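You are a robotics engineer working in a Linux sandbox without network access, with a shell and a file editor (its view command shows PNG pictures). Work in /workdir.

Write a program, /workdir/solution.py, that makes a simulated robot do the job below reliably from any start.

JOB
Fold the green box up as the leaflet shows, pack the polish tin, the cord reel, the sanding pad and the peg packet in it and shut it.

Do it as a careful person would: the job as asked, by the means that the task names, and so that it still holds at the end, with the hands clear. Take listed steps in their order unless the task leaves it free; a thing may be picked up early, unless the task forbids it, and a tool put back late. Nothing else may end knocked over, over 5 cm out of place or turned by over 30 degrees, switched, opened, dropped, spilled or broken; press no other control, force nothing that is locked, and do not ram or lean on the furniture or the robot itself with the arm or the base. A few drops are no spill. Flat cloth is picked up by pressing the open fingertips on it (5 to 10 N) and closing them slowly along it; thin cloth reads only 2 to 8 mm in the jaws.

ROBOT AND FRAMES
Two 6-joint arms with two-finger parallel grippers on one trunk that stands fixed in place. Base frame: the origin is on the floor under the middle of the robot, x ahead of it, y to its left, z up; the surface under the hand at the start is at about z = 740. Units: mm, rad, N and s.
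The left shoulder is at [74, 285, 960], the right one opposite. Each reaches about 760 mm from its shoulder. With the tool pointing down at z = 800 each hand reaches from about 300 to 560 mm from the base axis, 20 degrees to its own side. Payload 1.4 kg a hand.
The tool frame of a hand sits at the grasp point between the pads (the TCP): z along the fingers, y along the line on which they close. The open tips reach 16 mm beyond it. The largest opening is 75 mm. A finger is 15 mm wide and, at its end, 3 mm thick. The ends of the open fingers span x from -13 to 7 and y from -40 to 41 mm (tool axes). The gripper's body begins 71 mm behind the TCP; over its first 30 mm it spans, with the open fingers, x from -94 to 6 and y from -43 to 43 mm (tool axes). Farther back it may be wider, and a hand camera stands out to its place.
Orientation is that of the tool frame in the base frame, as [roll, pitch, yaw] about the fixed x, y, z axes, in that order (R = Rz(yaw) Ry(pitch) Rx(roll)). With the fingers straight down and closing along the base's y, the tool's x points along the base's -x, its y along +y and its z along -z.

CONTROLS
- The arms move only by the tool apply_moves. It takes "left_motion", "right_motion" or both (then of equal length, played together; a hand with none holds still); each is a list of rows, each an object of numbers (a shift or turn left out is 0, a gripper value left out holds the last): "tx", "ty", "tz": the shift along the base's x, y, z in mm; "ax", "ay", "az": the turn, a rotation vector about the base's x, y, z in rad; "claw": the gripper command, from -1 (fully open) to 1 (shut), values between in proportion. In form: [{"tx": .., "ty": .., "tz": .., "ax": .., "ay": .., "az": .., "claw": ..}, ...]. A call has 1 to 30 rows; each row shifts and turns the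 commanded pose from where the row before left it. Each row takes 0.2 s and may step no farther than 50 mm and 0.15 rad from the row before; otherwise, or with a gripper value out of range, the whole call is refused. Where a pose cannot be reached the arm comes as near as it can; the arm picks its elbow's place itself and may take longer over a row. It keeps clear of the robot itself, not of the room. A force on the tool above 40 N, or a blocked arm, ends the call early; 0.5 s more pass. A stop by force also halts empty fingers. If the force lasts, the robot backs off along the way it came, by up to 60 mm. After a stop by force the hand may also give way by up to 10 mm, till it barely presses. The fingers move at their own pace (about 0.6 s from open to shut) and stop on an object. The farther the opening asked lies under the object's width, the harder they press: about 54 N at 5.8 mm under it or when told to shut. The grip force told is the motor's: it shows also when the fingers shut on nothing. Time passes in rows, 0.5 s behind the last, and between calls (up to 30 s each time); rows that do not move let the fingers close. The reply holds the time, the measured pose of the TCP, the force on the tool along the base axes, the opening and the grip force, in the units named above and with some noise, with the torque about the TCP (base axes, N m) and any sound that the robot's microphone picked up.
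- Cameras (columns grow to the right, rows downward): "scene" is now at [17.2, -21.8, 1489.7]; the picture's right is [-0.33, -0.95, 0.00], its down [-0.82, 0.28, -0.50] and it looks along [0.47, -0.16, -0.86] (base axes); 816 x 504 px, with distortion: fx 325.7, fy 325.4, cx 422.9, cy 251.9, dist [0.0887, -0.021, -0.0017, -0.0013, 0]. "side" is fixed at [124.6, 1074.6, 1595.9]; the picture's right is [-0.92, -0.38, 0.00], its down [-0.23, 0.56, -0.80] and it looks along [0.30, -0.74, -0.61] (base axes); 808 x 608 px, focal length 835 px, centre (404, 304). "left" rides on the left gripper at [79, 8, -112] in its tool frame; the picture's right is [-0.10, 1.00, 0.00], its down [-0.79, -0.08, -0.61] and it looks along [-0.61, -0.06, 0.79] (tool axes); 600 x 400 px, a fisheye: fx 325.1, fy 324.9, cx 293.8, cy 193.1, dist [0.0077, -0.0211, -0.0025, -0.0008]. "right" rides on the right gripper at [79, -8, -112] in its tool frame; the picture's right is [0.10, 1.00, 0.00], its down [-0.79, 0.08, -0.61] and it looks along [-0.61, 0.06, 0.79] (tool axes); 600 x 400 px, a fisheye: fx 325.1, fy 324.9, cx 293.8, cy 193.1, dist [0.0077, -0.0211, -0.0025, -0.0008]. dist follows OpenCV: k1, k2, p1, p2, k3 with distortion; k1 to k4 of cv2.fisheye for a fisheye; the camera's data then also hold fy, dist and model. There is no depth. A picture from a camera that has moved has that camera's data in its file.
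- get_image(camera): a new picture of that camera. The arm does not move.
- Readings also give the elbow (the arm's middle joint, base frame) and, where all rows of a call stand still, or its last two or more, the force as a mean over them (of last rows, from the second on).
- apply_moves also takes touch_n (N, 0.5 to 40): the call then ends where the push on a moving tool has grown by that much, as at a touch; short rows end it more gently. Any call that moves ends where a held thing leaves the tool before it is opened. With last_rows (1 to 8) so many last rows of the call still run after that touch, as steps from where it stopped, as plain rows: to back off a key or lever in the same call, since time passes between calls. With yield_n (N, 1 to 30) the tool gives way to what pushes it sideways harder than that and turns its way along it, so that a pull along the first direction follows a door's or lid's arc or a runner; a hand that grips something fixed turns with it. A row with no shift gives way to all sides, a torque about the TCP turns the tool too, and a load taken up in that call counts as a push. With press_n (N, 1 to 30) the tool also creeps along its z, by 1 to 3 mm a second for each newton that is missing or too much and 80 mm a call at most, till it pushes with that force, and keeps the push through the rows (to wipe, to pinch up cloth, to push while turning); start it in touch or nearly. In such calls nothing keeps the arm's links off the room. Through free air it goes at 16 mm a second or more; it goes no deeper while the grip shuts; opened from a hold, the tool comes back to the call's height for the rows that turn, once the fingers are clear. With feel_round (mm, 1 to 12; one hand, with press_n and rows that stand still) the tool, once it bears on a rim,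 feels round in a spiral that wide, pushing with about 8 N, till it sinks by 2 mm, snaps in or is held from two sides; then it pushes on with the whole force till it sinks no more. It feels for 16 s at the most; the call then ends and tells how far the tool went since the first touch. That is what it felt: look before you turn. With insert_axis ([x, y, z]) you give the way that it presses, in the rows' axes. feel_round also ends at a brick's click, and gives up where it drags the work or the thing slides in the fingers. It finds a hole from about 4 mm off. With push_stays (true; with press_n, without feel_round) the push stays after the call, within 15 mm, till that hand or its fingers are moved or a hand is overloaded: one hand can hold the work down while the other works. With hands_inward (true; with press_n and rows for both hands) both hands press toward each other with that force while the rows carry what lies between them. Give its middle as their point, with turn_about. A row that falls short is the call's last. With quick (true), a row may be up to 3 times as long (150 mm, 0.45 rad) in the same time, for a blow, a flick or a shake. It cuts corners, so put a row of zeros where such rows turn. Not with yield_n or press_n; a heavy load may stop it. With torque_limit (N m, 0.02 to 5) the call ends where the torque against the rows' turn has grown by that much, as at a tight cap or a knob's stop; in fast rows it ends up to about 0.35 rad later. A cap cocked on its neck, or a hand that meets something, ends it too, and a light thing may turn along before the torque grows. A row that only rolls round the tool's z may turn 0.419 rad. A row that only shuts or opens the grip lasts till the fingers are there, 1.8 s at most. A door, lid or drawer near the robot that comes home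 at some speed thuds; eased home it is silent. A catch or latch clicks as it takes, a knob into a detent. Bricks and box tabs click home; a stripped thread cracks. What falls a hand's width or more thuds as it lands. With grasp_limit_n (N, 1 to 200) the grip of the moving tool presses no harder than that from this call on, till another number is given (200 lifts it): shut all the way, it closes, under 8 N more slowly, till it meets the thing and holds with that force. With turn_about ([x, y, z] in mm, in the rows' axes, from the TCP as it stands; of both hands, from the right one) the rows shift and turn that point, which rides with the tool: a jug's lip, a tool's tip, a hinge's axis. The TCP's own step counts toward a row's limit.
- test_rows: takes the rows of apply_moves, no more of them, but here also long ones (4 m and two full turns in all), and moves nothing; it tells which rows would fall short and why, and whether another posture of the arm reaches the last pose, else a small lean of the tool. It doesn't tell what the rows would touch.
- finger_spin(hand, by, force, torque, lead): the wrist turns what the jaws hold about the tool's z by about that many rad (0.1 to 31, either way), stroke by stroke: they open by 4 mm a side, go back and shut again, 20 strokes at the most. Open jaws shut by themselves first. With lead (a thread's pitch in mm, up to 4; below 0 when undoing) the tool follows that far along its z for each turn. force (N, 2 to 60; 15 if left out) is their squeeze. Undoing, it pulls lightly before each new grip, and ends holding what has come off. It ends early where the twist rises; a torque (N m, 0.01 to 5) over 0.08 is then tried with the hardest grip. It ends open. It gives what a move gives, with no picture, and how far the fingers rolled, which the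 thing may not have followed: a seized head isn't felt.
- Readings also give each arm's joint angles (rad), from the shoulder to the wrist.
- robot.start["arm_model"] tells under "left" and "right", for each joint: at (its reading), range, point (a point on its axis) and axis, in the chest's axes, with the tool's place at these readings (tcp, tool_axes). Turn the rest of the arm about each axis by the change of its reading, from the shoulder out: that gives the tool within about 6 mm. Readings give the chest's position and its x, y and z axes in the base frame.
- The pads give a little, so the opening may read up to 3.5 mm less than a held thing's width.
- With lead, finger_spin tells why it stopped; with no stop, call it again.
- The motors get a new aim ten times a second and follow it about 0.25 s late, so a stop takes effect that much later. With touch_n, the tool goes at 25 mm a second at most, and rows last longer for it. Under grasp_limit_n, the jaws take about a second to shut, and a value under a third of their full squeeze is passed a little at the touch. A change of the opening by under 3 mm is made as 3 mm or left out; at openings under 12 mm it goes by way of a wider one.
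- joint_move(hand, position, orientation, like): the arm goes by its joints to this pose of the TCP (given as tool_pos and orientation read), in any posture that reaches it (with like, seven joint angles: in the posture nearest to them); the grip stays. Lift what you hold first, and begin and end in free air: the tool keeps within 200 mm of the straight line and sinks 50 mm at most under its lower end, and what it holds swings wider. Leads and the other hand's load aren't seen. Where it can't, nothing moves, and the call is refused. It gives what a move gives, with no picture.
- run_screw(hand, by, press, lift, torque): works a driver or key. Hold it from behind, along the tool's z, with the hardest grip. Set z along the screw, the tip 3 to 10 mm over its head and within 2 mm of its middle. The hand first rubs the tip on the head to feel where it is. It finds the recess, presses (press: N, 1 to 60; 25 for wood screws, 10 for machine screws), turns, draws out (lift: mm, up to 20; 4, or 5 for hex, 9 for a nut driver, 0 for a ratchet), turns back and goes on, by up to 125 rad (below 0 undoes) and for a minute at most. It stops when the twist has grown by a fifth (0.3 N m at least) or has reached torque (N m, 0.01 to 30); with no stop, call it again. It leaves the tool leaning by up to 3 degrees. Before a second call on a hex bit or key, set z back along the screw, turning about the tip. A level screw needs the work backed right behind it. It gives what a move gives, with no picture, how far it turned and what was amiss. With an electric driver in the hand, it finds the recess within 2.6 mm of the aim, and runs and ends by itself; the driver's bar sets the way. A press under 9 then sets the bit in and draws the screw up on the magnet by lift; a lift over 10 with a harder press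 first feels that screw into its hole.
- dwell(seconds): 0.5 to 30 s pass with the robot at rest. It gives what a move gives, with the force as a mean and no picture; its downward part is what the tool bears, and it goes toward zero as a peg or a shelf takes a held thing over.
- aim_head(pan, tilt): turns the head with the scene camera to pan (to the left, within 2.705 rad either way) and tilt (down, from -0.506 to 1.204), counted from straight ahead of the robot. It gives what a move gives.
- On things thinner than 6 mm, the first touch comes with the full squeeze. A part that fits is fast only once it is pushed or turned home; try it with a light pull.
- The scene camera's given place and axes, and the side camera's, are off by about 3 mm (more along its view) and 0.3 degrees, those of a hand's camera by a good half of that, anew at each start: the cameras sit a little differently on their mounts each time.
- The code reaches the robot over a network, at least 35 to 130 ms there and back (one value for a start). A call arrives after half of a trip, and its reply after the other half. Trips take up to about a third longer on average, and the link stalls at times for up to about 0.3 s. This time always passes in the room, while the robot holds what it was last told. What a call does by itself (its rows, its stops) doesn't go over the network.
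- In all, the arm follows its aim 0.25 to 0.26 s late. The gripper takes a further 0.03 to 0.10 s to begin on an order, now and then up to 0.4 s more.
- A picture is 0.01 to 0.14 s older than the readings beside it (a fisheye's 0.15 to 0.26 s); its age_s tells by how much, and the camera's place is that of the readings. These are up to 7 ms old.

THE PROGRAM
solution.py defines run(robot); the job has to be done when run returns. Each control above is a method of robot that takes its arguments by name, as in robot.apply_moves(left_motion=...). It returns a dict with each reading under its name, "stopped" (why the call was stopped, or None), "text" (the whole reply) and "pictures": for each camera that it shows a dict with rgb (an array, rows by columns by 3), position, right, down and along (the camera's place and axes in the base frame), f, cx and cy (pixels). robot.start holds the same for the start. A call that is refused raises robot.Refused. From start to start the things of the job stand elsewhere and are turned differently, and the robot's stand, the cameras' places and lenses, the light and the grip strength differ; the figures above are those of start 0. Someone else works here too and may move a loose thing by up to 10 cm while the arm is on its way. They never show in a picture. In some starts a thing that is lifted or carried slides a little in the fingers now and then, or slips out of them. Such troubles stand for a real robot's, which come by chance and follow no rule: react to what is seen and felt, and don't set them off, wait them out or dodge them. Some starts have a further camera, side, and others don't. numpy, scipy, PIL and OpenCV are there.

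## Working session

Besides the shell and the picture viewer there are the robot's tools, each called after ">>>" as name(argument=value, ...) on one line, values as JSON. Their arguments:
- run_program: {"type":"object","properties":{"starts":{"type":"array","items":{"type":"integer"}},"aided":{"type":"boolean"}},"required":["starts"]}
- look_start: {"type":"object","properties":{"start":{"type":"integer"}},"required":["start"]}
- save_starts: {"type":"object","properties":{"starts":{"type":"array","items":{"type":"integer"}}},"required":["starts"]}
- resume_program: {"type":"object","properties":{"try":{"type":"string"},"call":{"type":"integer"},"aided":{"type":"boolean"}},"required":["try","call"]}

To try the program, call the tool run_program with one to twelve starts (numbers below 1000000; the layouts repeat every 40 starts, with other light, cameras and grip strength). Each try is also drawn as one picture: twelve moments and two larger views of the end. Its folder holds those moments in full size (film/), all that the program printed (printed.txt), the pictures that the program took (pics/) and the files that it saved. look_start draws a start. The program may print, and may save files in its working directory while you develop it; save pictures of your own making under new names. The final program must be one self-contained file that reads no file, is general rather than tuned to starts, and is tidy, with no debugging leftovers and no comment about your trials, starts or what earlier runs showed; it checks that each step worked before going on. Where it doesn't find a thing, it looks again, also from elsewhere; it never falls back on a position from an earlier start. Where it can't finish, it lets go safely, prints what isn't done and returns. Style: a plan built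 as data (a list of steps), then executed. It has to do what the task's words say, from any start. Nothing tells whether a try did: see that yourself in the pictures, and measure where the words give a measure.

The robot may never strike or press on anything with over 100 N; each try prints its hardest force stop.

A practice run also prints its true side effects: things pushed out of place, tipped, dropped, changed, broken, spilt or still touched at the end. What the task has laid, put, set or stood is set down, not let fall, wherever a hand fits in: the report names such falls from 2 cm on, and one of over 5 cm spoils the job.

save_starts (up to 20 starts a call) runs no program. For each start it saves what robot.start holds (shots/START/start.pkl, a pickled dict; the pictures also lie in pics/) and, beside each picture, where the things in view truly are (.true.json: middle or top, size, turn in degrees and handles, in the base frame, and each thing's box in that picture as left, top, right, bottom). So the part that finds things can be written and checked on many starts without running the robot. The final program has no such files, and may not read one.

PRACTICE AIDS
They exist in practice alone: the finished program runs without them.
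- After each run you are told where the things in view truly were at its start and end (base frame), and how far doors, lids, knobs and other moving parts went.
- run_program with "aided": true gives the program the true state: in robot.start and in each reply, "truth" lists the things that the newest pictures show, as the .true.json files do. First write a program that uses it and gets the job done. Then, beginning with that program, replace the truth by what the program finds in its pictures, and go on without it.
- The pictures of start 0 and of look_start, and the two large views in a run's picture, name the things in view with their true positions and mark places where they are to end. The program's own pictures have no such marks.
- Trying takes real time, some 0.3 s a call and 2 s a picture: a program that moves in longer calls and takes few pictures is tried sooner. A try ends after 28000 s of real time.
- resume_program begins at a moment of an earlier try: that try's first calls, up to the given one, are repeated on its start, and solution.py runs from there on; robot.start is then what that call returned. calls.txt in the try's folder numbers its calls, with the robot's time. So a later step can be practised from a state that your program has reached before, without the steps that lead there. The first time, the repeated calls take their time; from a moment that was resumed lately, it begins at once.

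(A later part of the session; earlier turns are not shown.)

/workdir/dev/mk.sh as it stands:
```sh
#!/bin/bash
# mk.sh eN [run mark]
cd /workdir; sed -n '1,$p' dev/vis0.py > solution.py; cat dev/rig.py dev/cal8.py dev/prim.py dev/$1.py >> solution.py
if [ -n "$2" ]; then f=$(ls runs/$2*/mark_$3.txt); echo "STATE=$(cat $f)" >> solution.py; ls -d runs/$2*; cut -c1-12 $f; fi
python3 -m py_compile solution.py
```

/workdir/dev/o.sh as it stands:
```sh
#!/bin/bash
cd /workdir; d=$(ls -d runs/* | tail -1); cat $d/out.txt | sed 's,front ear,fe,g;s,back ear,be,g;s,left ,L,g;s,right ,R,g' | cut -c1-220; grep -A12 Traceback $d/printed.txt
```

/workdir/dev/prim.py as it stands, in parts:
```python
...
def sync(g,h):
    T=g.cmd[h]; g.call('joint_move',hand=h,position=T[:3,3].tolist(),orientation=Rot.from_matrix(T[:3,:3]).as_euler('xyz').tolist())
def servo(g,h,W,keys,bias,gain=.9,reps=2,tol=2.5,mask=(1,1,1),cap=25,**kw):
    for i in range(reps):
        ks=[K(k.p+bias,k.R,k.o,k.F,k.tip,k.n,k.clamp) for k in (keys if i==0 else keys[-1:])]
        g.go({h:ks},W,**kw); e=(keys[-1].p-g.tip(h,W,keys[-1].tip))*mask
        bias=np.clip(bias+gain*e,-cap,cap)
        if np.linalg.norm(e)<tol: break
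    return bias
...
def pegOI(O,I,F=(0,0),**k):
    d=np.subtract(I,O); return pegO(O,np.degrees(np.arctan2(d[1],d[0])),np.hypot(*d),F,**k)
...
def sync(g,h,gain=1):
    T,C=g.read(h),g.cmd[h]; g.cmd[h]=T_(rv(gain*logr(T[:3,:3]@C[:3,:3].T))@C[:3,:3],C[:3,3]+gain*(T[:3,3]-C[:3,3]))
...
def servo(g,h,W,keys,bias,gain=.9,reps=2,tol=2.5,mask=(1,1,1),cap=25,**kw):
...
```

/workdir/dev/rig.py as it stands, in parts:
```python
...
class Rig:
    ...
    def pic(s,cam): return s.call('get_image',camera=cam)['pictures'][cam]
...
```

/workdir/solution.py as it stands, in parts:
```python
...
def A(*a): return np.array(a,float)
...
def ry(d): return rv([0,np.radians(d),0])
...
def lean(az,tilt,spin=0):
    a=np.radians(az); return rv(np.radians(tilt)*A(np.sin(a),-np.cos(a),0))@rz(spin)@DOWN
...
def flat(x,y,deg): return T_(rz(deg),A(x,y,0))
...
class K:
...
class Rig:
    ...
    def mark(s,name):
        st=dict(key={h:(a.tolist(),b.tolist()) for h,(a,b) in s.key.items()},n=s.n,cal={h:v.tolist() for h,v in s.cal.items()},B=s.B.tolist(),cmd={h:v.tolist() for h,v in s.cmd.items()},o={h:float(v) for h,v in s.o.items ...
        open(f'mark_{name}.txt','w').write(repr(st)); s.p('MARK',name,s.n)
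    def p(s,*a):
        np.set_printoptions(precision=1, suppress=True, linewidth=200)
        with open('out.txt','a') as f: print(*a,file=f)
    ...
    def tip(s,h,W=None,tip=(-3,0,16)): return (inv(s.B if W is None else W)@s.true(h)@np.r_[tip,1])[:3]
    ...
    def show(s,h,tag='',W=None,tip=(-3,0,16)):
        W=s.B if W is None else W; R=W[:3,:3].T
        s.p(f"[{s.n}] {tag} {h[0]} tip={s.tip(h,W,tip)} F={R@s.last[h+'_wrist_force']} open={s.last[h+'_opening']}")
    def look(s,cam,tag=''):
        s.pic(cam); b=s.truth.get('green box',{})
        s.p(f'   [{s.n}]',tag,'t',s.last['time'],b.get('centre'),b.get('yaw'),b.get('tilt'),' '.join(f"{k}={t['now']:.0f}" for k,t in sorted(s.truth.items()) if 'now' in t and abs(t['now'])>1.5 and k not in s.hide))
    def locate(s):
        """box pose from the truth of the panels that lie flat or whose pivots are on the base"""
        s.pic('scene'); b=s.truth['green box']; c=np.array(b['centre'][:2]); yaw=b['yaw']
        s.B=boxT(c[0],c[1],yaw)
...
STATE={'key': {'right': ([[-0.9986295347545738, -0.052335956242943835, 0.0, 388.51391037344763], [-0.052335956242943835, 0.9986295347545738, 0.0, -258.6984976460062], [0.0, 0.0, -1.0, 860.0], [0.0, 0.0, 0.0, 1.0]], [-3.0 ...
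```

```bash
cd /workdir; dev/o.sh
```

```text
   [279] rolled open=45.3 inner wall=-1.1 tip=[-5.23  3.18 12.34]
   [292] wiggled 10 open=2.7 inner wall=78.4 tip=[-1.   5.6  2.1]
   [296] over t 606.1 [378.0, -41.0, 741.0] 3.0 0 inner wall=104 Lfe=84 Lside=89 Rfe=90 Rside=92 wall top=18
[302] pinch l tip=[-86.5  36.2   8. ] F=[-0.1  0.3 17.6] open=2.1
   [303]  t 617.2 [377.0, -41.0, 741.0] 3.0 0 inner wall=84 Lfe=84 Lside=90 Rfe=87 Rside=92 wall top=6
   [307] carried t 622.9 [378.0, -40.0, 742.0] 4.0 0 front wall=69 inner wall=34 Lfe=88 Lside=90 Rfe=89 Rside=91 wall top=5
   [309] rest t 626.8 [378.0, -40.0, 741.0] 4.0 0 front wall=36 inner wall=56 Lfe=85 Lside=90 Rfe=87 Rside=91 wall top=6
MARK r 309
[314] [-1. 30.] b=[ 0.   1.4 -5. ] I=[28.  -0.7 69.8] r tip=[ 2.1 -0.6 31.7] F=[-3.3 -0.5  2.1] open=46.2
   [315]  t 634.4 [378.0, -40.0, 741.0] 4.0 0 front wall=90 inner wall=60 Lfe=90 Lside=90 Rfe=90 Rside=91 wall top=7
MARK f 316
[318] [-1. 30.] b=[0.  2.  0.3] I=[32.2 -0.3 53.7] r tip=[ 1.6 -0.3 27.2] F=[-5.  -4.5  0.3] open=38.7
   [319]  t 636.5 [378.0, -40.0, 741.0] 4.0 0 front wall=90 inner wall=86 Lfe=90 Lside=90 Rfe=90 Rside=91 wall top=12
[321] [-1. 28.] b=[0.  2.6 0.8] I=[34.5 -0.6 41.8] r tip=[ 1.7 -0.7 27.4] F=[-3.4  1.   0.3] open=35.1
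   [322]  t 637.8 [378.0, -40.0, 741.0] 4.0 0 front wall=90 inner wall=102 Lfe=90 Lside=90 Rfe=90 Rside=91 wall top=15
[325] [-1. 24.] b=[ 0.   3.8 -4.2] I=[30.2 -0.6 33.2] r tip=[ 1.3 -0.7 26.8] F=[-2.2  0.3  5.2] open=28.5
   [326]  t 639.6 [378.0, -40.0, 741.0] 4.0 0 front wall=90 inner wall=117 Lfe=90 Lside=90 Rfe=90 Rside=91 wall top=16
MARK f2 327
[329] [-1. 20.] b=[  0.    4.9 -10. ] I=[20.8 -0.6 25.2] r tip=[ 0.8 -0.6 24. ] F=[-2.1  0.   8.8] open=18.3
   [330]  t 641.6 [378.0, -40.0, 741.0] 4.0 0 front wall=90 inner wall=136 Lfe=90 Lside=90 Rfe=90 Rside=91 wall top=18
[332]  r tip=[ 5.3 -1.4 24.1] F=[-1.1  4.1  8.1] open=12.9
   [333]  t 644.1 [378.0, -40.0, 741.0] 4.0 0 front wall=91 inner wall=132 Lfe=90 Lside=90 Rfe=90 Rside=91 wall top=34
MARK f3 333
```

```bash
cd /workdir; cat >> dev/prim.py <<'E'
def pegO(O,tilt,o,F=(0,0),n=None,side=-1,clamp=False,pitch=0):
    R=lean(0,tilt,90*side)@ry(pitch); return K((O[0],0,O[1]),R,o,(F[0],0,F[1]),(-3,-np.sign(R[0,1])*o/2,16),n,clamp)
def unside(g,h,su,tilt=30,v=35):
    sv=1 if h=='left' else -1; R=lean(-90*sv,tilt,-90*sv)
    def S(o,up=0,**k): return K((su*86.5,sv*v,9.4+up),R,o,tip=(5,0,16),**k)
    g.go({h:[S(3,n=3,clamp=True),S(40,n=4),S(40,up=90)]})
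E
cat > dev/e30.py <<'E'
def run(robot):
    g=Rig(robot,STATE); h='right'; g.locate(); g.hide=('left back ear','right back ear')
    W=g.B@flat(-45,-86.5,90); b=A(0,0,0)
    def go(*keys,**kw):
        nonlocal b
        b=servo(g,h,W,list(keys),b,step=8,**kw); k=keys[-1]; g.show(h,f'{k.p[[0,2]]} b={b} I={g.tip(h,W,k.tip*A(1,-1,1))}',W,k.tip); g.look(h)
    g.go({h:pegO((-95,100),55,46)},W,step=40); sync(g,h)
    g.go({h:[pegO((-85,20),55,46),pegO((-45,24),55,46)]},W)
    go(pegO((-1,30),55,46,(5,0)),mask=(0,1,1))
    go(pegOI((-1,30),(30,56),(5,-3),pitch=-5),mask=(0,1,1),cap=10)
    go(pegOI((-1,28),(32,42),(4,-4),pitch=-12),mask=(0,1,1),cap=10)
    go(pegOI((-1,24),(28,30),(3,-4),pitch=-20),mask=(0,1,1),cap=10)
    go(pegOI((-1,22),(19,22),(2,-4),pitch=-28),mask=(0,1,1),cap=10)
    g.go({h:pegO((-1,20),0,9,(0,-8),n=5,clamp=True,pitch=-28)},W,grasp_limit_n=20); g.show(h,'',W); g.look(h); g.mark('f3')
    unside(g,'left',-1); g.locate(); g.look('left'); g.mark('u')
    R=lean(-90,22,-90); v=-82.5
    g.go({'left':K((55,v,110),R,0)},step=30); sync(g,'left'); g.go({'left':K((55,v,62),R,0)}); g.show('left'); g.look('left'); g.mark('t')
    g.go({h:pegO((-1,20),0,9,(0,-10),n=3,clamp=True,pitch=-28)},W,grasp_limit_n=8)
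    for F,z in ((5,56),(12,54),(20,52),(28,51),(34,50)):
        g.go({'left':K((55,v+1,z),R,0,F=(0,0,-F),n=4)}); g.show('left',str(F)); g.show(h,'',W); g.look('left')
    g.mark('p')
    g.go({'left':[K((55,v+1,54),R,0,n=5),K((55,v,110),R,0)]}); g.look('left')
    g.o[h]=10; g.go({h:[pegO((-15,20),0,36,n=4,pitch=-28),pegO((-15,90),0,36,pitch=-28)]},W); g.look('left'); g.mark('g')
E
dev/mk.sh e30 047 r; python3 - <<'E'
import sys; sys.path.insert(0,'/workdir')
from solution import *
k=pegO((0,0),0,9,pitch=-28); print(flat(0,0,90)[:3,:3]@k.R)
E
```

```text
runs/047_start8
{'key': {'ri
[[-0.88  0.    0.47]
 [-0.    1.   -0.  ]
 [-0.47  0.   -0.88]]
```

>>> resume_program(try="runs/047_start8", call=309, aided=true)

```text
start 8: the program ran to its end; ended at 656 s after 37 calls; force stops 0; side effects: kit box front is still touched; kit box inner is still touched; kit box left side is still touched; picture: runs/048_start8/film.png
truly, at the start (base frame, mm): green box middle [384.0, -27.0, 741.0], turned 3.0 degrees; polish tin middle [382.0, -286.0, 750.0], turned 178.0 degrees; green box inside top [384.0, -25.0, 743.0], turned 3.0 degrees; cord reel middle [547.0, -278.0, 751.0], turned 79.0 degrees; sanding pad middle [291.0, -368.0, 750.0], turned -25.0 degrees; peg packet middle [245.0, -227.0, 750.0], turned 78.0 degrees; green box left side middle [274.0, -32.0, 741.0], turned to 0.0 degrees (shut 90.0, open 0.0); green box left back ear middle [269.0, 78.0, 741.0], turned to 0.0 degrees (shut 90.0, open 0.0); green box left front ear middle [280.0, -145.0, 741.0], turned to -0.0 degrees (shut 90.0, open 0.0); green box back wall middle [379.0, 84.0, 741.0], turned to -0.0 degrees (shut 90.0, open 0.0); green box front wall middle [390.0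, -138.0, 741.0], turned to -0.0 degrees (shut 90.0, open 0.0); green box wall top middle [391.0, -165.0, 741.0], turned to -0.0 degrees (shut 90.0, open 0.0); green box left lid wing middle [273.0, 187.0, 741.0], turned to 0.0 degrees (shut 90.0, open 0.0); green box inner wall middle [393.0, -192.0, 741.0], turned to 0.0 degrees (shut 90.0, open 0.0); green box right side middle [495.0, -21.0, 741.0], turned to 0.0 degrees (shut 90.0, open 0.0); green box lid middle [374.0, 189.0, 741.0], turned to 0.0 degrees (shut 90.0, open 0.0)
truly, at the end (base frame, mm): green box middle [375.0, -63.0, 791.0], turned 3.0 degrees; polish tin middle [420.0, -422.0, 750.0], turned 178.0 degrees; green box inside top [375.0, -61.0, 793.0], turned 3.0 degrees; cord reel middle [547.0, -278.0, 751.0], turned 79.0 degrees; sanding pad middle [291.0, -368.0, 750.0], turned -25.0 degrees; peg packet middle [245.0, -227.0, 750.0], turned 78.0 degrees; green box left front ear middle [326.0, -144.0, 834.0], turned to 89.4 degrees (shut 90.0, open 0.0); green box inner wall middle [383.0, -126.0, 839.0], turned to 110.2 degrees (shut 90.0, open 0.0); green box front wall middle [383.0, -145.0, 830.0], turned to 86.1 degrees (shut 90.0, open 0.0); green box left back ear middle [312.0, 22.0, 805.0], turned to 86.6 degrees (shut 90.0, open 0.0); green box left side middle [291.0, -63.0, 823.0], turned to 90.4 degrees (shut 90.0, open 0.0); green box wall top middle [385.0, -140.0, 857.0], turned to 33.3 degrees (shut 90.0, open 0.0); green box right front ear middle [439.0, -137.0, 824.0], turned to 89.5 degrees (shut 90.0, open 0.0); green box back wall middle [367.0, 46.0, 773.0], turned to 1.8 degrees (shut 90.0, open 0.0); green box right back ear middle [430.0, 30.0, 794.0], turned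 to 83.5 degrees (shut 90.0, open 0.0); green box right side middle [462.0, -53.0, 808.0], turned to 91.1 degrees (shut 90.0, open 0.0)
truly, parts that move: green box left side turns from 90 (shut) to 0 (open) degrees: 0 at the start, 0 to 90.4 on the way, 90.4 at the end; green box left back ear turns from 90 (shut) to 0 (open) degrees: 0 at the start, 0 to 87 on the way, 86.6 at the end; green box left front ear turns from 90 (shut) to 0 (open) degrees: -0 at the start, -0 to 90 on the way, 89.4 at the end; green box back wall turns from 90 (shut) to 0 (open) degrees: -0 at the start, -1.4 to 1.8 on the way, 1.8 at the end; green box front wall turns from 90 (shut) to 0 (open) degrees: -0 at the start, -0.4 to 90.6 on the way, 86.1 at the end; green box wall top turns from 90 (shut) to 0 (open) degrees: -0 at the start, -0 to 58.3 on the way, 33.3 at the end; green box left lid wing turns from 90 (shut) to 0 (open) degrees: 0 at the start, 0 to 0 on the way, 0 at the end; green box inner wall turns from 90 (shut) to 0 (open) degrees: 0 at the start, -1.1 to 135.1 on the way, 110.2 at the end
```

```bash
cd /workdir; dev/o.sh
```

```text
[314] [-1. 30.] b=[ 0.   -0.27 -3.92] I=[25.38  0.01 69.68] r tip=[-0.62  0.11 31.73] F=[-1.32  1.19  1.1 ] open=46.2
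   [315]  t 634.2 [378.0, -40.0, 741.0] 4.0 0 front wall=86 inner wall=61 Lfe=89 Lside=90 Rfe=90 Rside=91 wall top=7
[316] [-1. 30.] b=[ 0.  -0.4 -2.8] I=[31.   0.1 55.5] r tip=[ 0.5  0.1 28.8] F=[-4.7 -2.8  3.1] open=38.4
   [317]  t 635.4 [378.0, -40.0, 741.0] 4.0 0 front wall=90 inner wall=84 Lfe=90 Lside=90 Rfe=90 Rside=91 wall top=12
[318] [-1. 28.] b=[ 0.  -0.2 -2.2] I=[32.5 -0.1 41.9] r tip=[-0.2 -0.1 27.3] F=[-2.  -1.7  4.4] open=35.1
   [319]  t 636.7 [378.0, -40.0, 741.0] 4.0 0 front wall=90 inner wall=105 Lfe=90 Lside=90 Rfe=90 Rside=91 wall top=16
[320] [-1. 24.] b=[ 0.  -0.2 -1.4] I=[28.5 -0.1 29.3] r tip=[-0.5 -0.1 23.1] F=[-1.8  0.   4.3] open=28.2
   [321]  t 637.9 [378.0, -40.0, 741.0] 4.0 0 front wall=90 inner wall=126 Lfe=90 Lside=90 Rfe=90 Rside=91 wall top=16
[322] [-1. 22.] b=[ 0.  -0.3 -2.5] I=[20.6  0.2 23.5] r tip=[ 0.6  0.2 23.2] F=[-2.3  1.9  6.5] open=20.1
   [323]  t 639.1 [378.0, -40.0, 741.0] 4.0 0 front wall=90 inner wall=135 Lfe=90 Lside=90 Rfe=90 Rside=91 wall top=22
[324]  r tip=[ 5.6 -0.6 20.4] F=[-0.7  3.7 10.8] open=15.6
   [325]  t 641.1 [378.0, -40.0, 741.0] 4.0 0 front wall=91 inner wall=131 Lfe=90 Lside=90 Rfe=90 Rside=91 wall top=35
MARK f3 325
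   [328]  t 644.7 [378.0, -40.0, 743.0] 4.0 1 front wall=91 inner wall=123 Lfe=90 Lside=90 Rfe=90 Rside=91 wall top=56
MARK u 328
UNREACH L[ 55.  -82.5 110. ] [-45.4  74.1 -75.9  79.2 -13.5  43.9]
  [329] TEXT Lhand out of reach, approached as far as the arm can: row 1 (row 1: the arm would meet the other arm; short by 25.0 mm and 0.035 rad)
   SHORT/STOP None
UNREACH L[ 55.  -82.5  62. ] [-45.4  79.2 -75.9  74.1 -13.5  43.8]
  [330] TEXT Lhand out of reach, approached as far as the arm can: row 1 (row 1: the arm would meet the other arm; short by 17.0 mm and 0.017 rad)
   SHORT/STOP None
[330]  l tip=[-86.3  27.8 102. ] F=[-1.1  0.3 -0.7] open=0.0
   [331]  t 646.9 [378.0, -40.0, 743.0] 4.0 1 front wall=91 inner wall=122 Lfe=90 Lside=90 Rfe=90 Rside=91 wall top=58
MARK t 331
UNREACH L[ 55.  -81.5  56. ] [-45.4  82.  -74.8  74.2 -13.1  43.9]
  [333] TEXT Lhand out of reach, approached as far as the arm can: row 1 (row 1: the arm would meet the other arm; short by 17.0 mm and 0.017 rad)
   SHORT/STOP None
[333] 5 l tip=[-85.4  26.7 101.4] F=[-2.4  3.4 -1. ] open=0.0
[333]  r tip=[ 2.3  0.2 17.5] F=[-0.1 -0.2  9.2] open=8.4
   [334]  t 648.9 [378.0, -40.0, 743.0] 4.0 1 front wall=91 inner wall=121 Lfe=90 Lside=90 Rfe=90 Rside=91 wall top=58
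UNREACH L[ 55.  -81.5  54. ] [-45.4  85.3 -73.2  75.1 -12.6  43.9]
  [335] TEXT Lhand out of reach, approached as far as the arm can: row 1 (row 1: the arm would meet the other arm; short by 18.0 mm and 0.035 rad)
   SHORT/STOP None
[335] 12 l tip=[-84.1  26.1 100.7] F=[-2.   2.9 -0.5] open=0.0
[335]  r tip=[ 2.5  0.2 17.5] F=[-1.   0.3  8.7] open=8.4
   [336]  t 649.7 [378.0, -40.0, 743.0] 4.0 1 front wall=91 inner wall=121 Lfe=90 Lside=90 Rfe=90 Rside=91 wall top=58
  [337] TEXT Lhand out of reach, approached as far as the arm can: row 1 (row 1: the arm would meet the other arm; short by 18.0 mm and 0.035 rad)
   SHORT/STOP None
[337] 20 l tip=[-84.2  26.1 100.8] F=[-1.2  1.4 -0.3] open=0.0
[337]  r tip=[ 2.4  0.2 17.5] F=[0.1 0.2 9.5] open=8.4
   [338]  t 650.5 [378.0, -40.0, 743.0] 4.0 1 front wall=91 inner wall=121 Lfe=90 Lside=90 Rfe=90 Rside=91 wall top=58
  [339] TEXT Lhand out of reach, approached as far as the arm can: row 1 (row 1: the arm would meet the other arm; short by 19.0 mm and 0.052 rad)
   SHORT/STOP None
[339] 28 l tip=[-84.1  26.1 100.8] F=[-1.1  1.1 -1.3] open=0.0
[339]  r tip=[ 2.3  0.2 17.5] F=[ 0.5 -0.2  9. ] open=8.4
   [340]  t 651.4 [378.0, -40.0, 743.0] 4.0 1 front wall=91 inner wall=121 Lfe=90 Lside=90 Rfe=90 Rside=91 wall top=58
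  [341] TEXT Lhand out of reach, approached as far as the arm can: row 1 (row 1: the arm would meet the other arm; short by 20.0 mm and 0.052 rad)
   SHORT/STOP None
[341] 34 l tip=[-84.1  26.1 100.8] F=[-1.4  1.6 -0.3] open=0.0
[341]  r tip=[ 2.3  0.2 17.5] F=[ 0.2 -0.3  8.5] open=8.4
   [342]  t 652.2 [378.0, -40.0, 743.0] 4.0 1 front wall=91 inner wall=121 Lfe=90 Lside=90 Rfe=90 Rside=91 wall top=58
MARK p 342
UNREACH L[ 55.  -81.5  54. ] [-45.4  80.  -75.9  73.3 -13.5  43.9]
UNREACH L[ 55.  -82.5 110. ] [-45.4  74.1 -75.9  79.2 -13.5  43.9]
  [343] TEXT Lhand out of reach, approached as far as the arm can: row 1 (row 1: the arm would meet the other arm; short by 18.0 mm and 0.017 rad)
   SHORT/STOP None
   [344]  t 653.0 [378.0, -40.0, 743.0] 4.0 1 front wall=91 inner wall=121 Lfe=90 Lside=90 Rfe=90 Rside=91 wall top=58
   [346]  t 655.8 [375.0, -63.0, 791.0] 3.0 11 back wall=2 front wall=86 inner wall=110 Lfe=89 Lside=90 Rfe=90 Rside=91 wall top=33
MARK g 346
```

```bash
cd /workdir; cat >> dev/prim.py <<'E'
def test(g,keys,W=None):
    W=g.B if W is None else W; cmd=dict(g.cmd); o=dict(g.o); p=g.p; bad=[]; g.p=lambda *a:bad.append(1)
    rows={h:g.rows(h,k,W,1000,3) for h,k in keys.items()}; g.cmd=cmd; g.o=o; g.p=p
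    if bad: return 'ik'
    t=g.r.test_rows(**{h+'_motion':v for h,v in rows.items()}); g.n+=1
    return t['text'].replace('\n',' ')[:230]
E
cat > dev/e31.py <<'E'
def run(robot):
    g=Rig(robot,STATE)
    for z,v in ((8,-76),(56,-83)):
      for tilt in (30,42,55):
        for spin in (-90,-45,0):
            for u in (0,55):
                R=lean(-90,tilt,spin)
                g.p(z,tilt,spin,u,test(g,{'left':[K((-40,110,130),lean(-90,30,-90)),K((u,60,110),R),K((u,v+30,z+10),R),K((u,v,z),R)]}))
E
dev/mk.sh e31 048 u
```

```text
runs/048_start8
{'key': {'ri
```

>>> resume_program(try="runs/048_start8", call=328, aided=true)

```text
start 8: the program ran to its end; ended at 647 s after 36 calls; force stops 0; side effects: kit box front is still touched; kit box inner is still touched; picture: runs/049_start8/film.png
truly, at the start (base frame, mm): green box middle [384.0, -27.0, 741.0], turned 3.0 degrees; polish tin middle [382.0, -286.0, 750.0], turned 178.0 degrees; green box inside top [384.0, -25.0, 743.0], turned 3.0 degrees; cord reel middle [547.0, -278.0, 751.0], turned 79.0 degrees; sanding pad middle [291.0, -368.0, 750.0], turned -25.0 degrees; peg packet middle [245.0, -227.0, 750.0], turned 78.0 degrees; green box left side middle [274.0, -32.0, 741.0], turned to 0.0 degrees (shut 90.0, open 0.0); green box left back ear middle [269.0, 78.0, 741.0], turned to 0.0 degrees (shut 90.0, open 0.0); green box left front ear middle [280.0, -145.0, 741.0], turned to -0.0 degrees (shut 90.0, open 0.0); green box back wall middle [379.0, 84.0, 741.0], turned to -0.0 degrees (shut 90.0, open 0.0); green box front wall middle [390.0, -138.0, 741.0], turned to -0.0 degrees (shut 90.0, open 0.0); green box wall top middle [391.0, -165.0, 741.0], turned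 to -0.0 degrees (shut 90.0, open 0.0); green box left lid wing middle [273.0, 187.0, 741.0], turned to 0.0 degrees (shut 90.0, open 0.0); green box inner wall middle [393.0, -192.0, 741.0], turned to 0.0 degrees (shut 90.0, open 0.0); green box right side middle [495.0, -21.0, 741.0], turned to 0.0 degrees (shut 90.0, open 0.0); green box lid middle [374.0, 189.0, 741.0], turned to 0.0 degrees (shut 90.0, open 0.0)
truly, at the end (base frame, mm): green box middle [378.0, -40.0, 743.0], turned 4.0 degrees; polish tin middle [420.0, -422.0, 750.0], turned 178.0 degrees; green box inside top [378.0, -38.0, 745.0], turned 4.0 degrees; cord reel middle [547.0, -278.0, 751.0], turned 79.0 degrees; sanding pad middle [291.0, -368.0, 750.0], turned -25.0 degrees; peg packet middle [245.0, -227.0, 750.0], turned 78.0 degrees; green box left front ear middle [327.0, -127.0, 765.0], turned to 90.0 degrees (shut 90.0, open 0.0); green box inner wall middle [384.0, -121.0, 769.0], turned to 121.6 degrees (shut 90.0, open 0.0); green box front wall middle [384.0, -127.0, 766.0], turned to 90.6 degrees (shut 90.0, open 0.0); green box wall top middle [384.0, -124.0, 791.0], turned to 57.7 degrees (shut 90.0, open 0.0); green box left side middle [292.0, -46.0, 767.0], turned to 90.4 degrees (shut 90.0, open 0.0); green box left back ear middle [313.0, 40.0, 768.0], turned to 86.8 degrees (shut 90.0, open 0.0); green box right front ear middle [441.0, -120.0, 765.0], turned to 90.0 degrees (shut 90.0, open 0.0); green box back wall middle [370.0, 70.0, 745.0], turned to -1.4 degrees (shut 90.0, open 0.0); green box right side middle [464.0, -35.0, 767.0], turned to 91.1 degrees (shut 90.0, open 0.0); green box right back ear middle [431.0, 50.0, 768.0], turned to 83.7 degrees (shut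 90.0, open 0.0)
truly, parts that move: green box left side turns from 90 (shut) to 0 (open) degrees: 0 at the start, 0 to 90.4 on the way, 90.4 at the end; green box left back ear turns from 90 (shut) to 0 (open) degrees: 0 at the start, 0 to 86.8 on the way, 86.8 at the end; green box left front ear turns from 90 (shut) to 0 (open) degrees: -0 at the start, -0 to 90 on the way, 90 at the end; green box back wall turns from 90 (shut) to 0 (open) degrees: -0 at the start, -1.4 to 0.2 on the way, -1.4 at the end; green box front wall turns from 90 (shut) to 0 (open) degrees: -0 at the start, -0 to 90.6 on the way, 90.6 at the end; green box wall top turns from 90 (shut) to 0 (open) degrees: -0 at the start, -0 to 57.7 on the way, 57.7 at the end; green box left lid wing turns from 90 (shut) to 0 (open) degrees: 0 at the start, 0 to 0 on the way, 0 at the end; green box inner wall turns from 90 (shut) to 0 (open) degrees: 0 at the start, 0 to 135.1 on the way, 121.6 at the end
```

```bash
cd /workdir; dev/o.sh
```

```text
8 30 -90 0 Lhand would fall short: row 4 (row 4: the arm would meet the other arm; short by 16.0 mm and 0.0 rad; no clear posture reaches the last pose from here; it does with the tool turned by [0.0, 0.227, -0.122] rad 
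8 30 -90 55 every row is in reach
8 30 -45 0 every row is in reach
8 30 -45 55 every row is in reach
8 30 0 0 every row is in reach
8 30 0 55 every row is in reach
8 42 -90 0 every row is in reach
8 42 -90 55 every row is in reach
8 42 -45 0 every row is in reach
8 42 -45 55 every row is in reach
8 42 0 0 every row is in reach
8 42 0 55 every row is in reach
8 55 -90 0 every row is in reach
8 55 -90 55 every row is in reach
8 55 -45 0 every row is in reach
8 55 -45 55 every row is in reach
8 55 0 0 every row is in reach
8 55 0 55 every row is in reach
56 30 -90 0 Lhand would fall short: row 3, 4 (row 3: the arm would meet the other arm; short by 84.0 mm and 0.017 rad; no clear posture reaches the last pose from here; it does with the tool turned by [0.0, 0.227, -0.122
56 30 -90 55 every row is in reach
56 30 -45 0 every row is in reach
56 30 -45 55 every row is in reach
56 30 0 0 every row is in reach
56 30 0 55 every row is in reach
56 42 -90 0 Lhand would fall short: row 3, 4 (row 3: the arm would meet the other arm; short by 59.0 mm and 0.0 rad; no clear posture reaches the last pose from here; it does with the tool turned by [0.0, 0.209, -0.157] 
56 42 -90 55 every row is in reach
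56 42 -45 0 every row is in reach
56 42 -45 55 every row is in reach
56 42 0 0 every row is in reach
56 42 0 55 every row is in reach
56 55 -90 0 every row is in reach
56 55 -90 55 every row is in reach
56 55 -45 0 every row is in reach
56 55 -45 55 every row is in reach
56 55 0 0 every row is in reach
56 55 0 55 every row is in reach
```

```bash
cd /workdir; cat > dev/e32.py <<'E'
def run(robot):
    g=Rig(robot,STATE); h='right'; g.hide=('left back ear','right back ear'); W=g.B@flat(-45,-86.5,90)
    R=lean(-90,30,-90); v=-82.5; T=(2,0,16)
    g.go({'left':[K((-40,110,130),R),K((55,60,110),R,0),K((55,v,75),R,0,tip=T)]},step=30); sync(g,'left'); g.go({'left':K((55,v,58),R,0,tip=T)}); g.show('left',tip=T); g.look('left'); g.mark('t')
    g.go({h:pegO((-1,18),0,9,(0,-10),n=3,clamp=True,pitch=-28)},W,grasp_limit_n=8)
    for F,z in ((5,54),(12,53),(20,52),(28,51),(34,50)):
        g.go({'left':K((55,v+1,z),R,0,F=(0,0,-F),n=4,tip=T)}); g.show('left',str(F),tip=T); g.show(h,'',W); g.look('left')
    g.mark('p')
    g.go({'left':[K((55,v+1,54),R,0,n=5,tip=T),K((55,v+30,110),R,0,tip=T)]}); g.look('left')
    g.o[h]=10; g.go({h:[pegO((-15,20),0,36,n=4,pitch=-28),pegO((-15,90),0,36,pitch=-28)]},W); g.look('left'); g.mark('g')
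E
dev/mk.sh e32 048 u
```

```text
runs/048_start8
{'key': {'ri
```

>>> resume_program(try="runs/048_start8", call=328, aided=true)

```text
start 8: the program ran to its end; ended at 663 s after 18 calls; force stops 0; side effects: none; picture: runs/050_start8/film.png
truly, at the start (base frame, mm): green box middle [384.0, -27.0, 741.0], turned 3.0 degrees; polish tin middle [382.0, -286.0, 750.0], turned 178.0 degrees; green box inside top [384.0, -25.0, 743.0], turned 3.0 degrees; cord reel middle [547.0, -278.0, 751.0], turned 79.0 degrees; sanding pad middle [291.0, -368.0, 750.0], turned -25.0 degrees; peg packet middle [245.0, -227.0, 750.0], turned 78.0 degrees; green box left side middle [274.0, -32.0, 741.0], turned to 0.0 degrees (shut 90.0, open 0.0); green box left back ear middle [269.0, 78.0, 741.0], turned to 0.0 degrees (shut 90.0, open 0.0); green box left front ear middle [280.0, -145.0, 741.0], turned to -0.0 degrees (shut 90.0, open 0.0); green box back wall middle [379.0, 84.0, 741.0], turned to -0.0 degrees (shut 90.0, open 0.0); green box front wall middle [390.0, -138.0, 741.0], turned to -0.0 degrees (shut 90.0, open 0.0); green box wall top middle [391.0, -165.0, 741.0], turned to -0.0 degrees (shut 90.0, open 0.0); green box left lid wing middle [273.0, 187.0, 741.0], turned to 0.0 degrees (shut 90.0, open 0.0); green box inner wall middle [393.0, -192.0, 741.0], turned to 0.0 degrees (shut 90.0, open 0.0); green box right side middle [495.0, -21.0, 741.0], turned to 0.0 degrees (shut 90.0, open 0.0); green box lid middle [374.0, 189.0, 741.0], turned to 0.0 degrees (shut 90.0, open 0.0)
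truly, at the end (base frame, mm): green box middle [386.0, -32.0, 742.0], turned 5.0 degrees; polish tin middle [420.0, -422.0, 750.0], turned 178.0 degrees; green box inside top [386.0, -30.0, 743.0], turned 5.0 degrees; cord reel middle [547.0, -278.0, 751.0], turned 79.0 degrees; sanding pad middle [291.0, -368.0, 750.0], turned -25.0 degrees; peg packet middle [245.0, -227.0, 750.0], turned 78.0 degrees; green box inner wall middle [394.0, -125.0, 794.0], turned to 74.5 degrees (shut 90.0, open 0.0); green box left front ear middle [336.0, -120.0, 765.0], turned to 87.7 degrees (shut 90.0, open 0.0); green box wall top middle [396.0, -147.0, 783.0], turned to 33.4 degrees (shut 90.0, open 0.0); green box right front ear middle [450.0, -111.0, 765.0], turned to 88.2 degrees (shut 90.0, open 0.0); green box front wall middle [395.0, -133.0, 761.0], turned to 52.2 degrees (shut 90.0, open 0.0); green box right side middle [472.0, -24.0, 766.0], turned to 91.1 degrees (shut 90.0, open 0.0); green box left side middle [300.0, -39.0, 766.0], turned to 90.4 degrees (shut 90.0, open 0.0); green box right back ear middle [438.0, 59.0, 765.0], turned to 83.5 degrees (shut 90.0, open 0.0); green box left back ear middle [320.0, 48.0, 765.0], turned to 86.6 degrees (shut 90.0, open 0.0); green box back wall middle [377.0, 79.0, 742.0], turned to -0.0 degrees (shut 90.0, open 0.0)
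truly, parts that move: green box left side turns from 90 (shut) to 0 (open) degrees: 0 at the start, 0 to 90.5 on the way, 90.4 at the end; green box left back ear turns from 90 (shut) to 0 (open) degrees: 0 at the start, 0 to 86.8 on the way, 86.6 at the end; green box left front ear turns from 90 (shut) to 0 (open) degrees: -0 at the start, -0 to 90 on the way, 87.7 at the end; green box back wall turns from 90 (shut) to 0 (open) degrees: -0 at the start, -1.4 to -0 on the way, -0 at the end; green box front wall turns from 90 (shut) to 0 (open) degrees: -0 at the start, -0 to 90.6 on the way, 52.2 at the end; green box wall top turns from 90 (shut) to 0 (open) degrees: -0 at the start, -0 to 59.6 on the way, 33.4 at the end; green box left lid wing turns from 90 (shut) to 0 (open) degrees: 0 at the start, 0 to 0 on the way, 0 at the end; green box inner wall turns from 90 (shut) to 0 (open) degrees: 0 at the start, 0 to 122.7 on the way, 74.5 at the end
```

```bash
cd /workdir; dev/o.sh
```

```text
[330]  l tip=[ 54.56 -83.6   57.38] F=[ 5.07 -4.97 -0.3 ] open=0.0
   [331]  t 648.8 [378.0, -40.0, 743.0] 4.0 1 front wall=91 inner wall=121 Lfe=90 Lside=90 Rfe=90 Rside=91 wall top=58
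MARK t 331
[333] 5 l tip=[ 52.9 -80.4  51.9] F=[ 0.7 -1.3  5.2] open=0.0
[333]  r tip=[ 2.3  0.2 17.2] F=[-1.2  0.6 10.8] open=8.4
   [334]  t 651.4 [378.0, -40.0, 743.0] 4.0 1 front wall=91 inner wall=121 Lfe=90 Lside=90 Rfe=90 Rside=91 wall top=58
[335] 12 l tip=[ 52.5 -78.6  49.7] F=[-5.   7.  13.3] open=0.0
[335]  r tip=[ 2.1  0.1 17.4] F=[-0.5  1.4 10.8] open=8.4
   [336]  t 652.8 [378.0, -40.0, 743.0] 4.0 1 front wall=91 inner wall=120 Lfe=90 Lside=90 Rfe=90 Rside=91 wall top=59
[337] 20 l tip=[ 50.3 -76.8  47.1] F=[-0.1  1.3 23.1] open=0.0
[337]  r tip=[ 2.1 -0.  17.3] F=[-1.6  0.9 10.3] open=8.4
   [338]  t 654.4 [378.0, -40.0, 743.0] 4.0 1 front wall=90 inner wall=120 Lfe=90 Lside=90 Rfe=90 Rside=91 wall top=59
  [339] TEXT stopped in row 4 (Lhand): the arm was blocked; the commanded pose is now the measured one
   SHORT/STOP stopped in row 4 (Lhand): the arm was blocked; the commanded pose is now the measured one
[339] 28 l tip=[ 52.5 -82.1  51.9] F=[ 2.  -1.6  3.1] open=0.0
[339]  r tip=[ 1.9 -1.3 18.4] F=[0.5 0.1 0.7] open=8.4
   [340]  t 656.0 [379.0, -41.0, 743.0] 4.0 1 front wall=90 inner wall=120 Lfe=90 Lside=90 Rfe=90 Rside=91 wall top=59
  [341] TEXT stopped in row 11 (Lhand): the arm was blocked; the commanded pose is now the measured one
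   SHORT/STOP stopped in row 11 (Lhand): the arm was blocked; the commanded pose is now the measured one
[341] 34 l tip=[ 52.9 -82.4  51.4] F=[0.7 0.8 2.9] open=0.0
[341]  r tip=[ 1.7 -1.4 18.4] F=[ 1.   0.1 -0.1] open=8.4
   [342]  t 658.8 [379.0, -41.0, 743.0] 4.0 1 front wall=90 inner wall=120 Lfe=90 Lside=90 Rfe=90 Rside=91 wall top=60
MARK p 342
   [344]  t 661.2 [379.0, -42.0, 742.0] 4.0 1 front wall=90 inner wall=120 Lfe=90 Lside=90 Rfe=90 Rside=91 wall top=59
   [346]  t 663.4 [386.0, -32.0, 742.0] 5.0 0 front wall=52 inner wall=74 Lfe=88 Lside=90 Rfe=88 Rside=91 wall top=33
MARK g 346
```

```bash
cd /workdir; cat > dev/e33.py <<'E'
def run(robot):
    g=Rig(robot,STATE); h='right'; g.hide=('left back ear','right back ear'); W=g.B@flat(-45,-86.5,90)
    R=lean(-90,42,0); u=-25; L='left'
    g.go({L:[K((-40,110,130),lean(-90,30,-90)),K((u,40,90),R,0),K((u,-55,20),R,0)]},step=30); sync(g,L)
    g.go({L:[K((u,-65,10),R,0),K((u,-76,10),R,0,F=(0,-3,0),n=4)]}); g.show(L); g.look(L)
    g.go({L:[K((u,-76,5,),R,0,F=(0,-4,-4),n=3),K((u,-76,5,),R,0,F=(0,-4,-12),n=3)]}); g.show(L); g.look(L); g.mark('t')
    g.o[h]=9; g.go({h:[pegO((-3,20),0,20,n=4,pitch=-28)]},W); g.look(L); g.show(h,'',W)
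    g.go({h:[pegO((-7,20),0,20,n=2,pitch=-28),pegO((-7,70),0,20,pitch=-28)]},W); g.look(L); g.mark('t2')
    def P(x,z,F=0,**k): return K((x,0,z),lean(0,10,-90),0,F=(F*.1,0,-F),**k)
    g.go({h:P(2,70,n=5)},W); sync(g,h)
    for F,z in ((5,54),(12,53),(20,52),(28,51),(34,50)):
        g.go({h:P(3,z,F,n=4)},W); g.show(h,str(F),W); g.look(L)
    g.mark('p')
    g.go({h:[P(3,54,n=5),P(-20,110)]},W); g.look(L)
    g.go({L:[K((u,-74,6),R,0,n=3),K((u,-40,40),R,0),K((u,0,100),R,0)]}); g.look(L); g.mark('g')
E
dev/mk.sh e33 048 u
```

```text
runs/048_start8
{'key': {'ri
```

>>> resume_program(try="runs/048_start8", call=328, aided=true)

```text
start 8: the program ran to its end; ended at 671 s after 24 calls; force stops 0; side effects: none; picture: runs/051_start8/film.png
truly, at the start (base frame, mm): green box middle [384.0, -27.0, 741.0], turned 3.0 degrees; polish tin middle [382.0, -286.0, 750.0], turned 178.0 degrees; green box inside top [384.0, -25.0, 743.0], turned 3.0 degrees; cord reel middle [547.0, -278.0, 751.0], turned 79.0 degrees; sanding pad middle [291.0, -368.0, 750.0], turned -25.0 degrees; peg packet middle [245.0, -227.0, 750.0], turned 78.0 degrees; green box left side middle [274.0, -32.0, 741.0], turned to 0.0 degrees (shut 90.0, open 0.0); green box left back ear middle [269.0, 78.0, 741.0], turned to 0.0 degrees (shut 90.0, open 0.0); green box left front ear middle [280.0, -145.0, 741.0], turned to -0.0 degrees (shut 90.0, open 0.0); green box back wall middle [379.0, 84.0, 741.0], turned to -0.0 degrees (shut 90.0, open 0.0); green box front wall middle [390.0, -138.0, 741.0], turned to -0.0 degrees (shut 90.0, open 0.0); green box wall top middle [391.0, -165.0, 741.0], turned to -0.0 degrees (shut 90.0, open 0.0); green box left lid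 wing middle [273.0, 187.0, 741.0], turned to 0.0 degrees (shut 90.0, open 0.0); green box inner wall middle [393.0, -192.0, 741.0], turned to 0.0 degrees (shut 90.0, open 0.0); green box right side middle [495.0, -21.0, 741.0], turned to 0.0 degrees (shut 90.0, open 0.0); green box lid middle [374.0, 189.0, 741.0], turned to 0.0 degrees (shut 90.0, open 0.0)
truly, at the end (base frame, mm): green box middle [378.0, -55.0, 742.0], turned 5.0 degrees; polish tin middle [420.0, -422.0, 750.0], turned 178.0 degrees; green box inside top [378.0, -53.0, 743.0], turned 5.0 degrees; cord reel middle [547.0, -278.0, 751.0], turned 79.0 degrees; sanding pad middle [291.0, -368.0, 750.0], turned -25.0 degrees; peg packet middle [245.0, -227.0, 750.0], turned 78.0 degrees; green box inner wall middle [386.0, -149.0, 795.0], turned to 74.5 degrees (shut 90.0, open 0.0); green box wall top middle [387.0, -171.0, 783.0], turned to 32.5 degrees (shut 90.0, open 0.0); green box left front ear middle [328.0, -144.0, 765.0], turned to 87.7 degrees (shut 90.0, open 0.0); green box left side middle [292.0, -62.0, 766.0], turned to 90.4 degrees (shut 90.0, open 0.0); green box left back ear middle [312.0, 25.0, 765.0], turned to 86.7 degrees (shut 90.0, open 0.0); green box front wall middle [386.0, -156.0, 761.0], turned to 52.3 degrees (shut 90.0, open 0.0); green box right back ear middle [430.0, 36.0, 765.0], turned to 83.6 degrees (shut 90.0, open 0.0); green box right side middle [464.0, -48.0, 766.0], turned to 91.1 degrees (shut 90.0, open 0.0); green box back wall middle [369.0, 55.0, 742.0], turned to -0.0 degrees (shut 90.0, open 0.0); green box right front ear middle [441.0, -134.0, 765.0], turned to 88.2 degrees (shut 90.0, open 0.0)
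truly, parts that move: green box left side turns from 90 (shut) to 0 (open) degrees: 0 at the start, 0 to 90.4 on the way, 90.4 at the end; green box left back ear turns from 90 (shut) to 0 (open) degrees: 0 at the start, 0 to 86.8 on the way, 86.7 at the end; green box left front ear turns from 90 (shut) to 0 (open) degrees: -0 at the start, -0 to 90 on the way, 87.7 at the end; green box back wall turns from 90 (shut) to 0 (open) degrees: -0 at the start, -1.4 to -0 on the way, -0 at the end; green box front wall turns from 90 (shut) to 0 (open) degrees: -0 at the start, -0 to 90.6 on the way, 52.3 at the end; green box wall top turns from 90 (shut) to 0 (open) degrees: -0 at the start, -0 to 59.7 on the way, 32.5 at the end; green box left lid wing turns from 90 (shut) to 0 (open) degrees: 0 at the start, 0 to 0 on the way, 0 at the end; green box inner wall turns from 90 (shut) to 0 (open) degrees: 0 at the start, 0 to 122.7 on the way, 74.5 at the end
```

```bash
cd /workdir; dev/o.sh
```

```text
[330]  l tip=[-22.74 -79.97  11.87] F=[-0.66  3.45  1.  ] open=0.0
   [331]  t 651.4 [378.0, -40.0, 743.0] 4.0 1 front wall=91 inner wall=121 Lfe=90 Lside=90 Rside=91 wall top=58
[332]  l tip=[-25.7 -78.1   0.1] F=[ 0.3  2.8 11.3] open=0.0
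   [333]  t 653.2 [378.0, -41.0, 743.0] 4.0 1 front wall=91 inner wall=121 Lfe=90 Lside=90 Rside=91 wall top=58
MARK t 333
   [335]  t 655.2 [378.0, -41.0, 742.0] 4.0 0 front wall=91 inner wall=121 Lfe=90 Lside=90 Rside=91 wall top=58
[335]  r tip=[ 3.6  0.3 19.2] F=[ 0.   0.7 -0.8] open=20.4
   [337]  t 656.8 [378.0, -41.0, 742.0] 4.0 0 front wall=91 inner wall=121 Lfe=90 Lside=90 Rside=91 wall top=58
MARK t2 337
[339] 5 r tip=[ 1.   2.4 50.4] F=[-0.5  0.3  3.2] open=0.0
   [340]  t 659.8 [378.0, -41.0, 742.0] 4.0 0 front wall=91 inner wall=121 Lfe=90 Lside=90 Rside=91 wall top=58
[341] 12 r tip=[ 0.5  2.8 49.6] F=[-1.5 -1.3 11. ] open=0.0
   [342]  t 661.2 [378.0, -41.0, 742.0] 4.0 0 front wall=91 inner wall=121 Lfe=90 Lside=90 Rside=91 wall top=58
[343] 20 r tip=[ 0.3  2.9 48.9] F=[-3.6 -0.7 20. ] open=0.0
   [344]  t 662.7 [378.0, -41.0, 741.0] 4.0 0 front wall=91 inner wall=120 Lfe=90 Lside=90 Rside=91 wall top=59
[345] 28 r tip=[-0.4  4.8 47.5] F=[-3.4 -1.3 26. ] open=0.0
   [346]  t 664.1 [378.0, -41.0, 741.0] 4.0 0 front wall=91 inner wall=120 Lfe=90 Lside=90 Rside=91 wall top=59
[347] 34 r tip=[-1.1  7.1 44. ] F=[-3.1 -2.1 31.7] open=0.0
   [348]  t 665.5 [378.0, -41.0, 741.0] 4.0 0 front wall=91 inner wall=120 Lfe=90 Lside=90 Rside=91 wall top=60
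MARK p 348
   [350]  t 667.9 [378.0, -41.0, 741.0] 4.0 0 front wall=90 inner wall=119 Lfe=90 Lside=90 Rside=91 wall top=60
   [352]  t 670.8 [378.0, -55.0, 742.0] 5.0 0 front wall=52 inner wall=74 Lfe=88 Lside=90 Rfe=88 Rside=91 wall top=32
MARK g 352
```

```bash
cd /workdir; cat > dev/e34.py <<'E'
def run(robot):
    g=Rig(robot,STATE); h='right'; g.hide=('left back ear','right back ear'); W=g.B@flat(-45,-86.5,90)
    R=lean(-90,42,0); u=-25; L='left'
    def P(x,z,F=0,**k): return K((x,0,z),lean(0,10,-90),0,F=(F*.1,0,-F),**k)
    g.go({h:P(9,70,n=5)},W); sync(g,h); g.go({h:P(9,60,n=3)},W); g.pic(h)
    for F,z in ((5,54),(12,53),(20,52),(28,51),(34,50)):
        g.go({h:P(9,z,F,n=4)},W); g.show(h,str(F),W); g.look(L)
    g.mark('p'); g.pic(h)
    g.go({h:[P(9,54,n=5),P(-20,110)]},W); g.look(L)
    g.go({L:[K((u,-74,6),R,0,n=3),K((u,-40,40),R,0),K((u,0,100),R,0)]}); g.look(L); g.mark('g')
E
dev/mk.sh e34 051 t2
```

```text
runs/051_start8
{'key': {'ri
```

>>> resume_program(try="runs/051_start8", call=337, aided=true)

```text
start 8: the program ran to its end; ended at 672 s after 18 calls; force stops 0; side effects: none; picture: runs/052_start8/film.png
truly, at the start (base frame, mm): green box middle [384.0, -27.0, 741.0], turned 3.0 degrees; polish tin middle [382.0, -286.0, 750.0], turned 178.0 degrees; green box inside top [384.0, -25.0, 743.0], turned 3.0 degrees; cord reel middle [547.0, -278.0, 751.0], turned 79.0 degrees; sanding pad middle [291.0, -368.0, 750.0], turned -25.0 degrees; peg packet middle [245.0, -227.0, 750.0], turned 78.0 degrees; green box left side middle [274.0, -32.0, 741.0], turned to 0.0 degrees (shut 90.0, open 0.0); green box left back ear middle [269.0, 78.0, 741.0], turned to 0.0 degrees (shut 90.0, open 0.0); green box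 left front ear middle [280.0, -145.0, 741.0], turned to -0.0 degrees (shut 90.0, open 0.0); green box back wall middle [379.0, 84.0, 741.0], turned to -0.0 degrees (shut 90.0, open 0.0); green box front wall middle [390.0, -138.0, 741.0], turned to -0.0 degrees (shut 90.0, open 0.0); green box wall top middle [391.0, -165.0, 741.0], turned to -0.0 degrees (shut 90.0, open 0.0); green box left lid wing middle [273.0, 187.0, 741.0], turned to 0.0 degrees (shut 90.0, open 0.0); green box inner wall middle [393.0, -192.0, 741.0], turned to 0.0 degrees (shut 90.0, open 0.0); green box right side middle [495.0, -21.0, 741.0], turned to 0.0 degrees (shut 90.0, open 0.0); green box lid middle [374.0, 189.0, 741.0], turned to 0.0 degrees (shut 90.0, open 0.0)
truly, at the end (base frame, mm): green box middle [378.0, -42.0, 741.0], turned 4.0 degrees; polish tin middle [420.0, -422.0, 750.0], turned 178.0 degrees; green box inside top [378.0, -41.0, 743.0], turned 4.0 degrees; cord reel middle [547.0, -278.0, 751.0], turned 79.0 degrees; sanding pad middle [291.0, -368.0, 750.0], turned -25.0 degrees; peg packet middle [245.0, -227.0, 750.0], turned 78.0 degrees; green box wall top middle [384.0, -126.0, 789.0], turned to 92.3 degrees (shut 90.0, open 0.0); green box left side middle [292.0, -48.0, 766.0], turned to 90.4 degrees (shut 90.0, open 0.0); green box front wall middle [384.0, -129.0, 766.0], turned to 89.4 degrees (shut 90.0, open 0.0); green box inner wall middle [383.0, -122.0, 766.0], turned to 86.9 degrees (shut 90.0, open 0.0); green box left back ear middle [313.0, 38.0, 765.0], turned to 86.8 degrees (shut 90.0, open 0.0); green box right side middle [464.0, -36.0, 766.0], turned to 91.1 degrees (shut 90.0, open 0.0); green box right back ear middle [431.0, 48.0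, 765.0], turned to 83.7 degrees (shut 90.0, open 0.0); green box back wall middle [370.0, 68.0, 741.0], turned to -0.0 degrees (shut 90.0, open 0.0); green box lid middle [363.0, 174.0, 741.0], turned to -0.0 degrees (shut 90.0, open 0.0); green box left lid wing middle [262.0, 170.0, 742.0], turned to 0.0 degrees (shut 90.0, open 0.0)
truly, parts that move: green box left side turns from 90 (shut) to 0 (open) degrees: 0 at the start, 0 to 90.4 on the way, 90.4 at the end; green box left back ear turns from 90 (shut) to 0 (open) degrees: 0 at the start, 0 to 86.8 on the way, 86.8 at the end; green box left front ear turns from 90 (shut) to 0 (open) degrees: -0 at the start, -0 to 90 on the way, 90 at the end; green box back wall turns from 90 (shut) to 0 (open) degrees: -0 at the start, -1.4 to -0 on the way, -0 at the end; green box front wall turns from 90 (shut) to 0 (open) degrees: -0 at the start, -0 to 90.6 on the way, 89.4 at the end; green box wall top turns from 90 (shut) to 0 (open) degrees: -0 at the start, -0 to 93.8 on the way, 92.3 at the end; green box left lid wing turns from 90 (shut) to 0 (open) degrees: 0 at the start, 0 to 0 on the way, 0 at the end; green box inner wall turns from 90 (shut) to 0 (open) degrees: 0 at the start, 0 to 122.7 on the way, 86.9 at the end
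```

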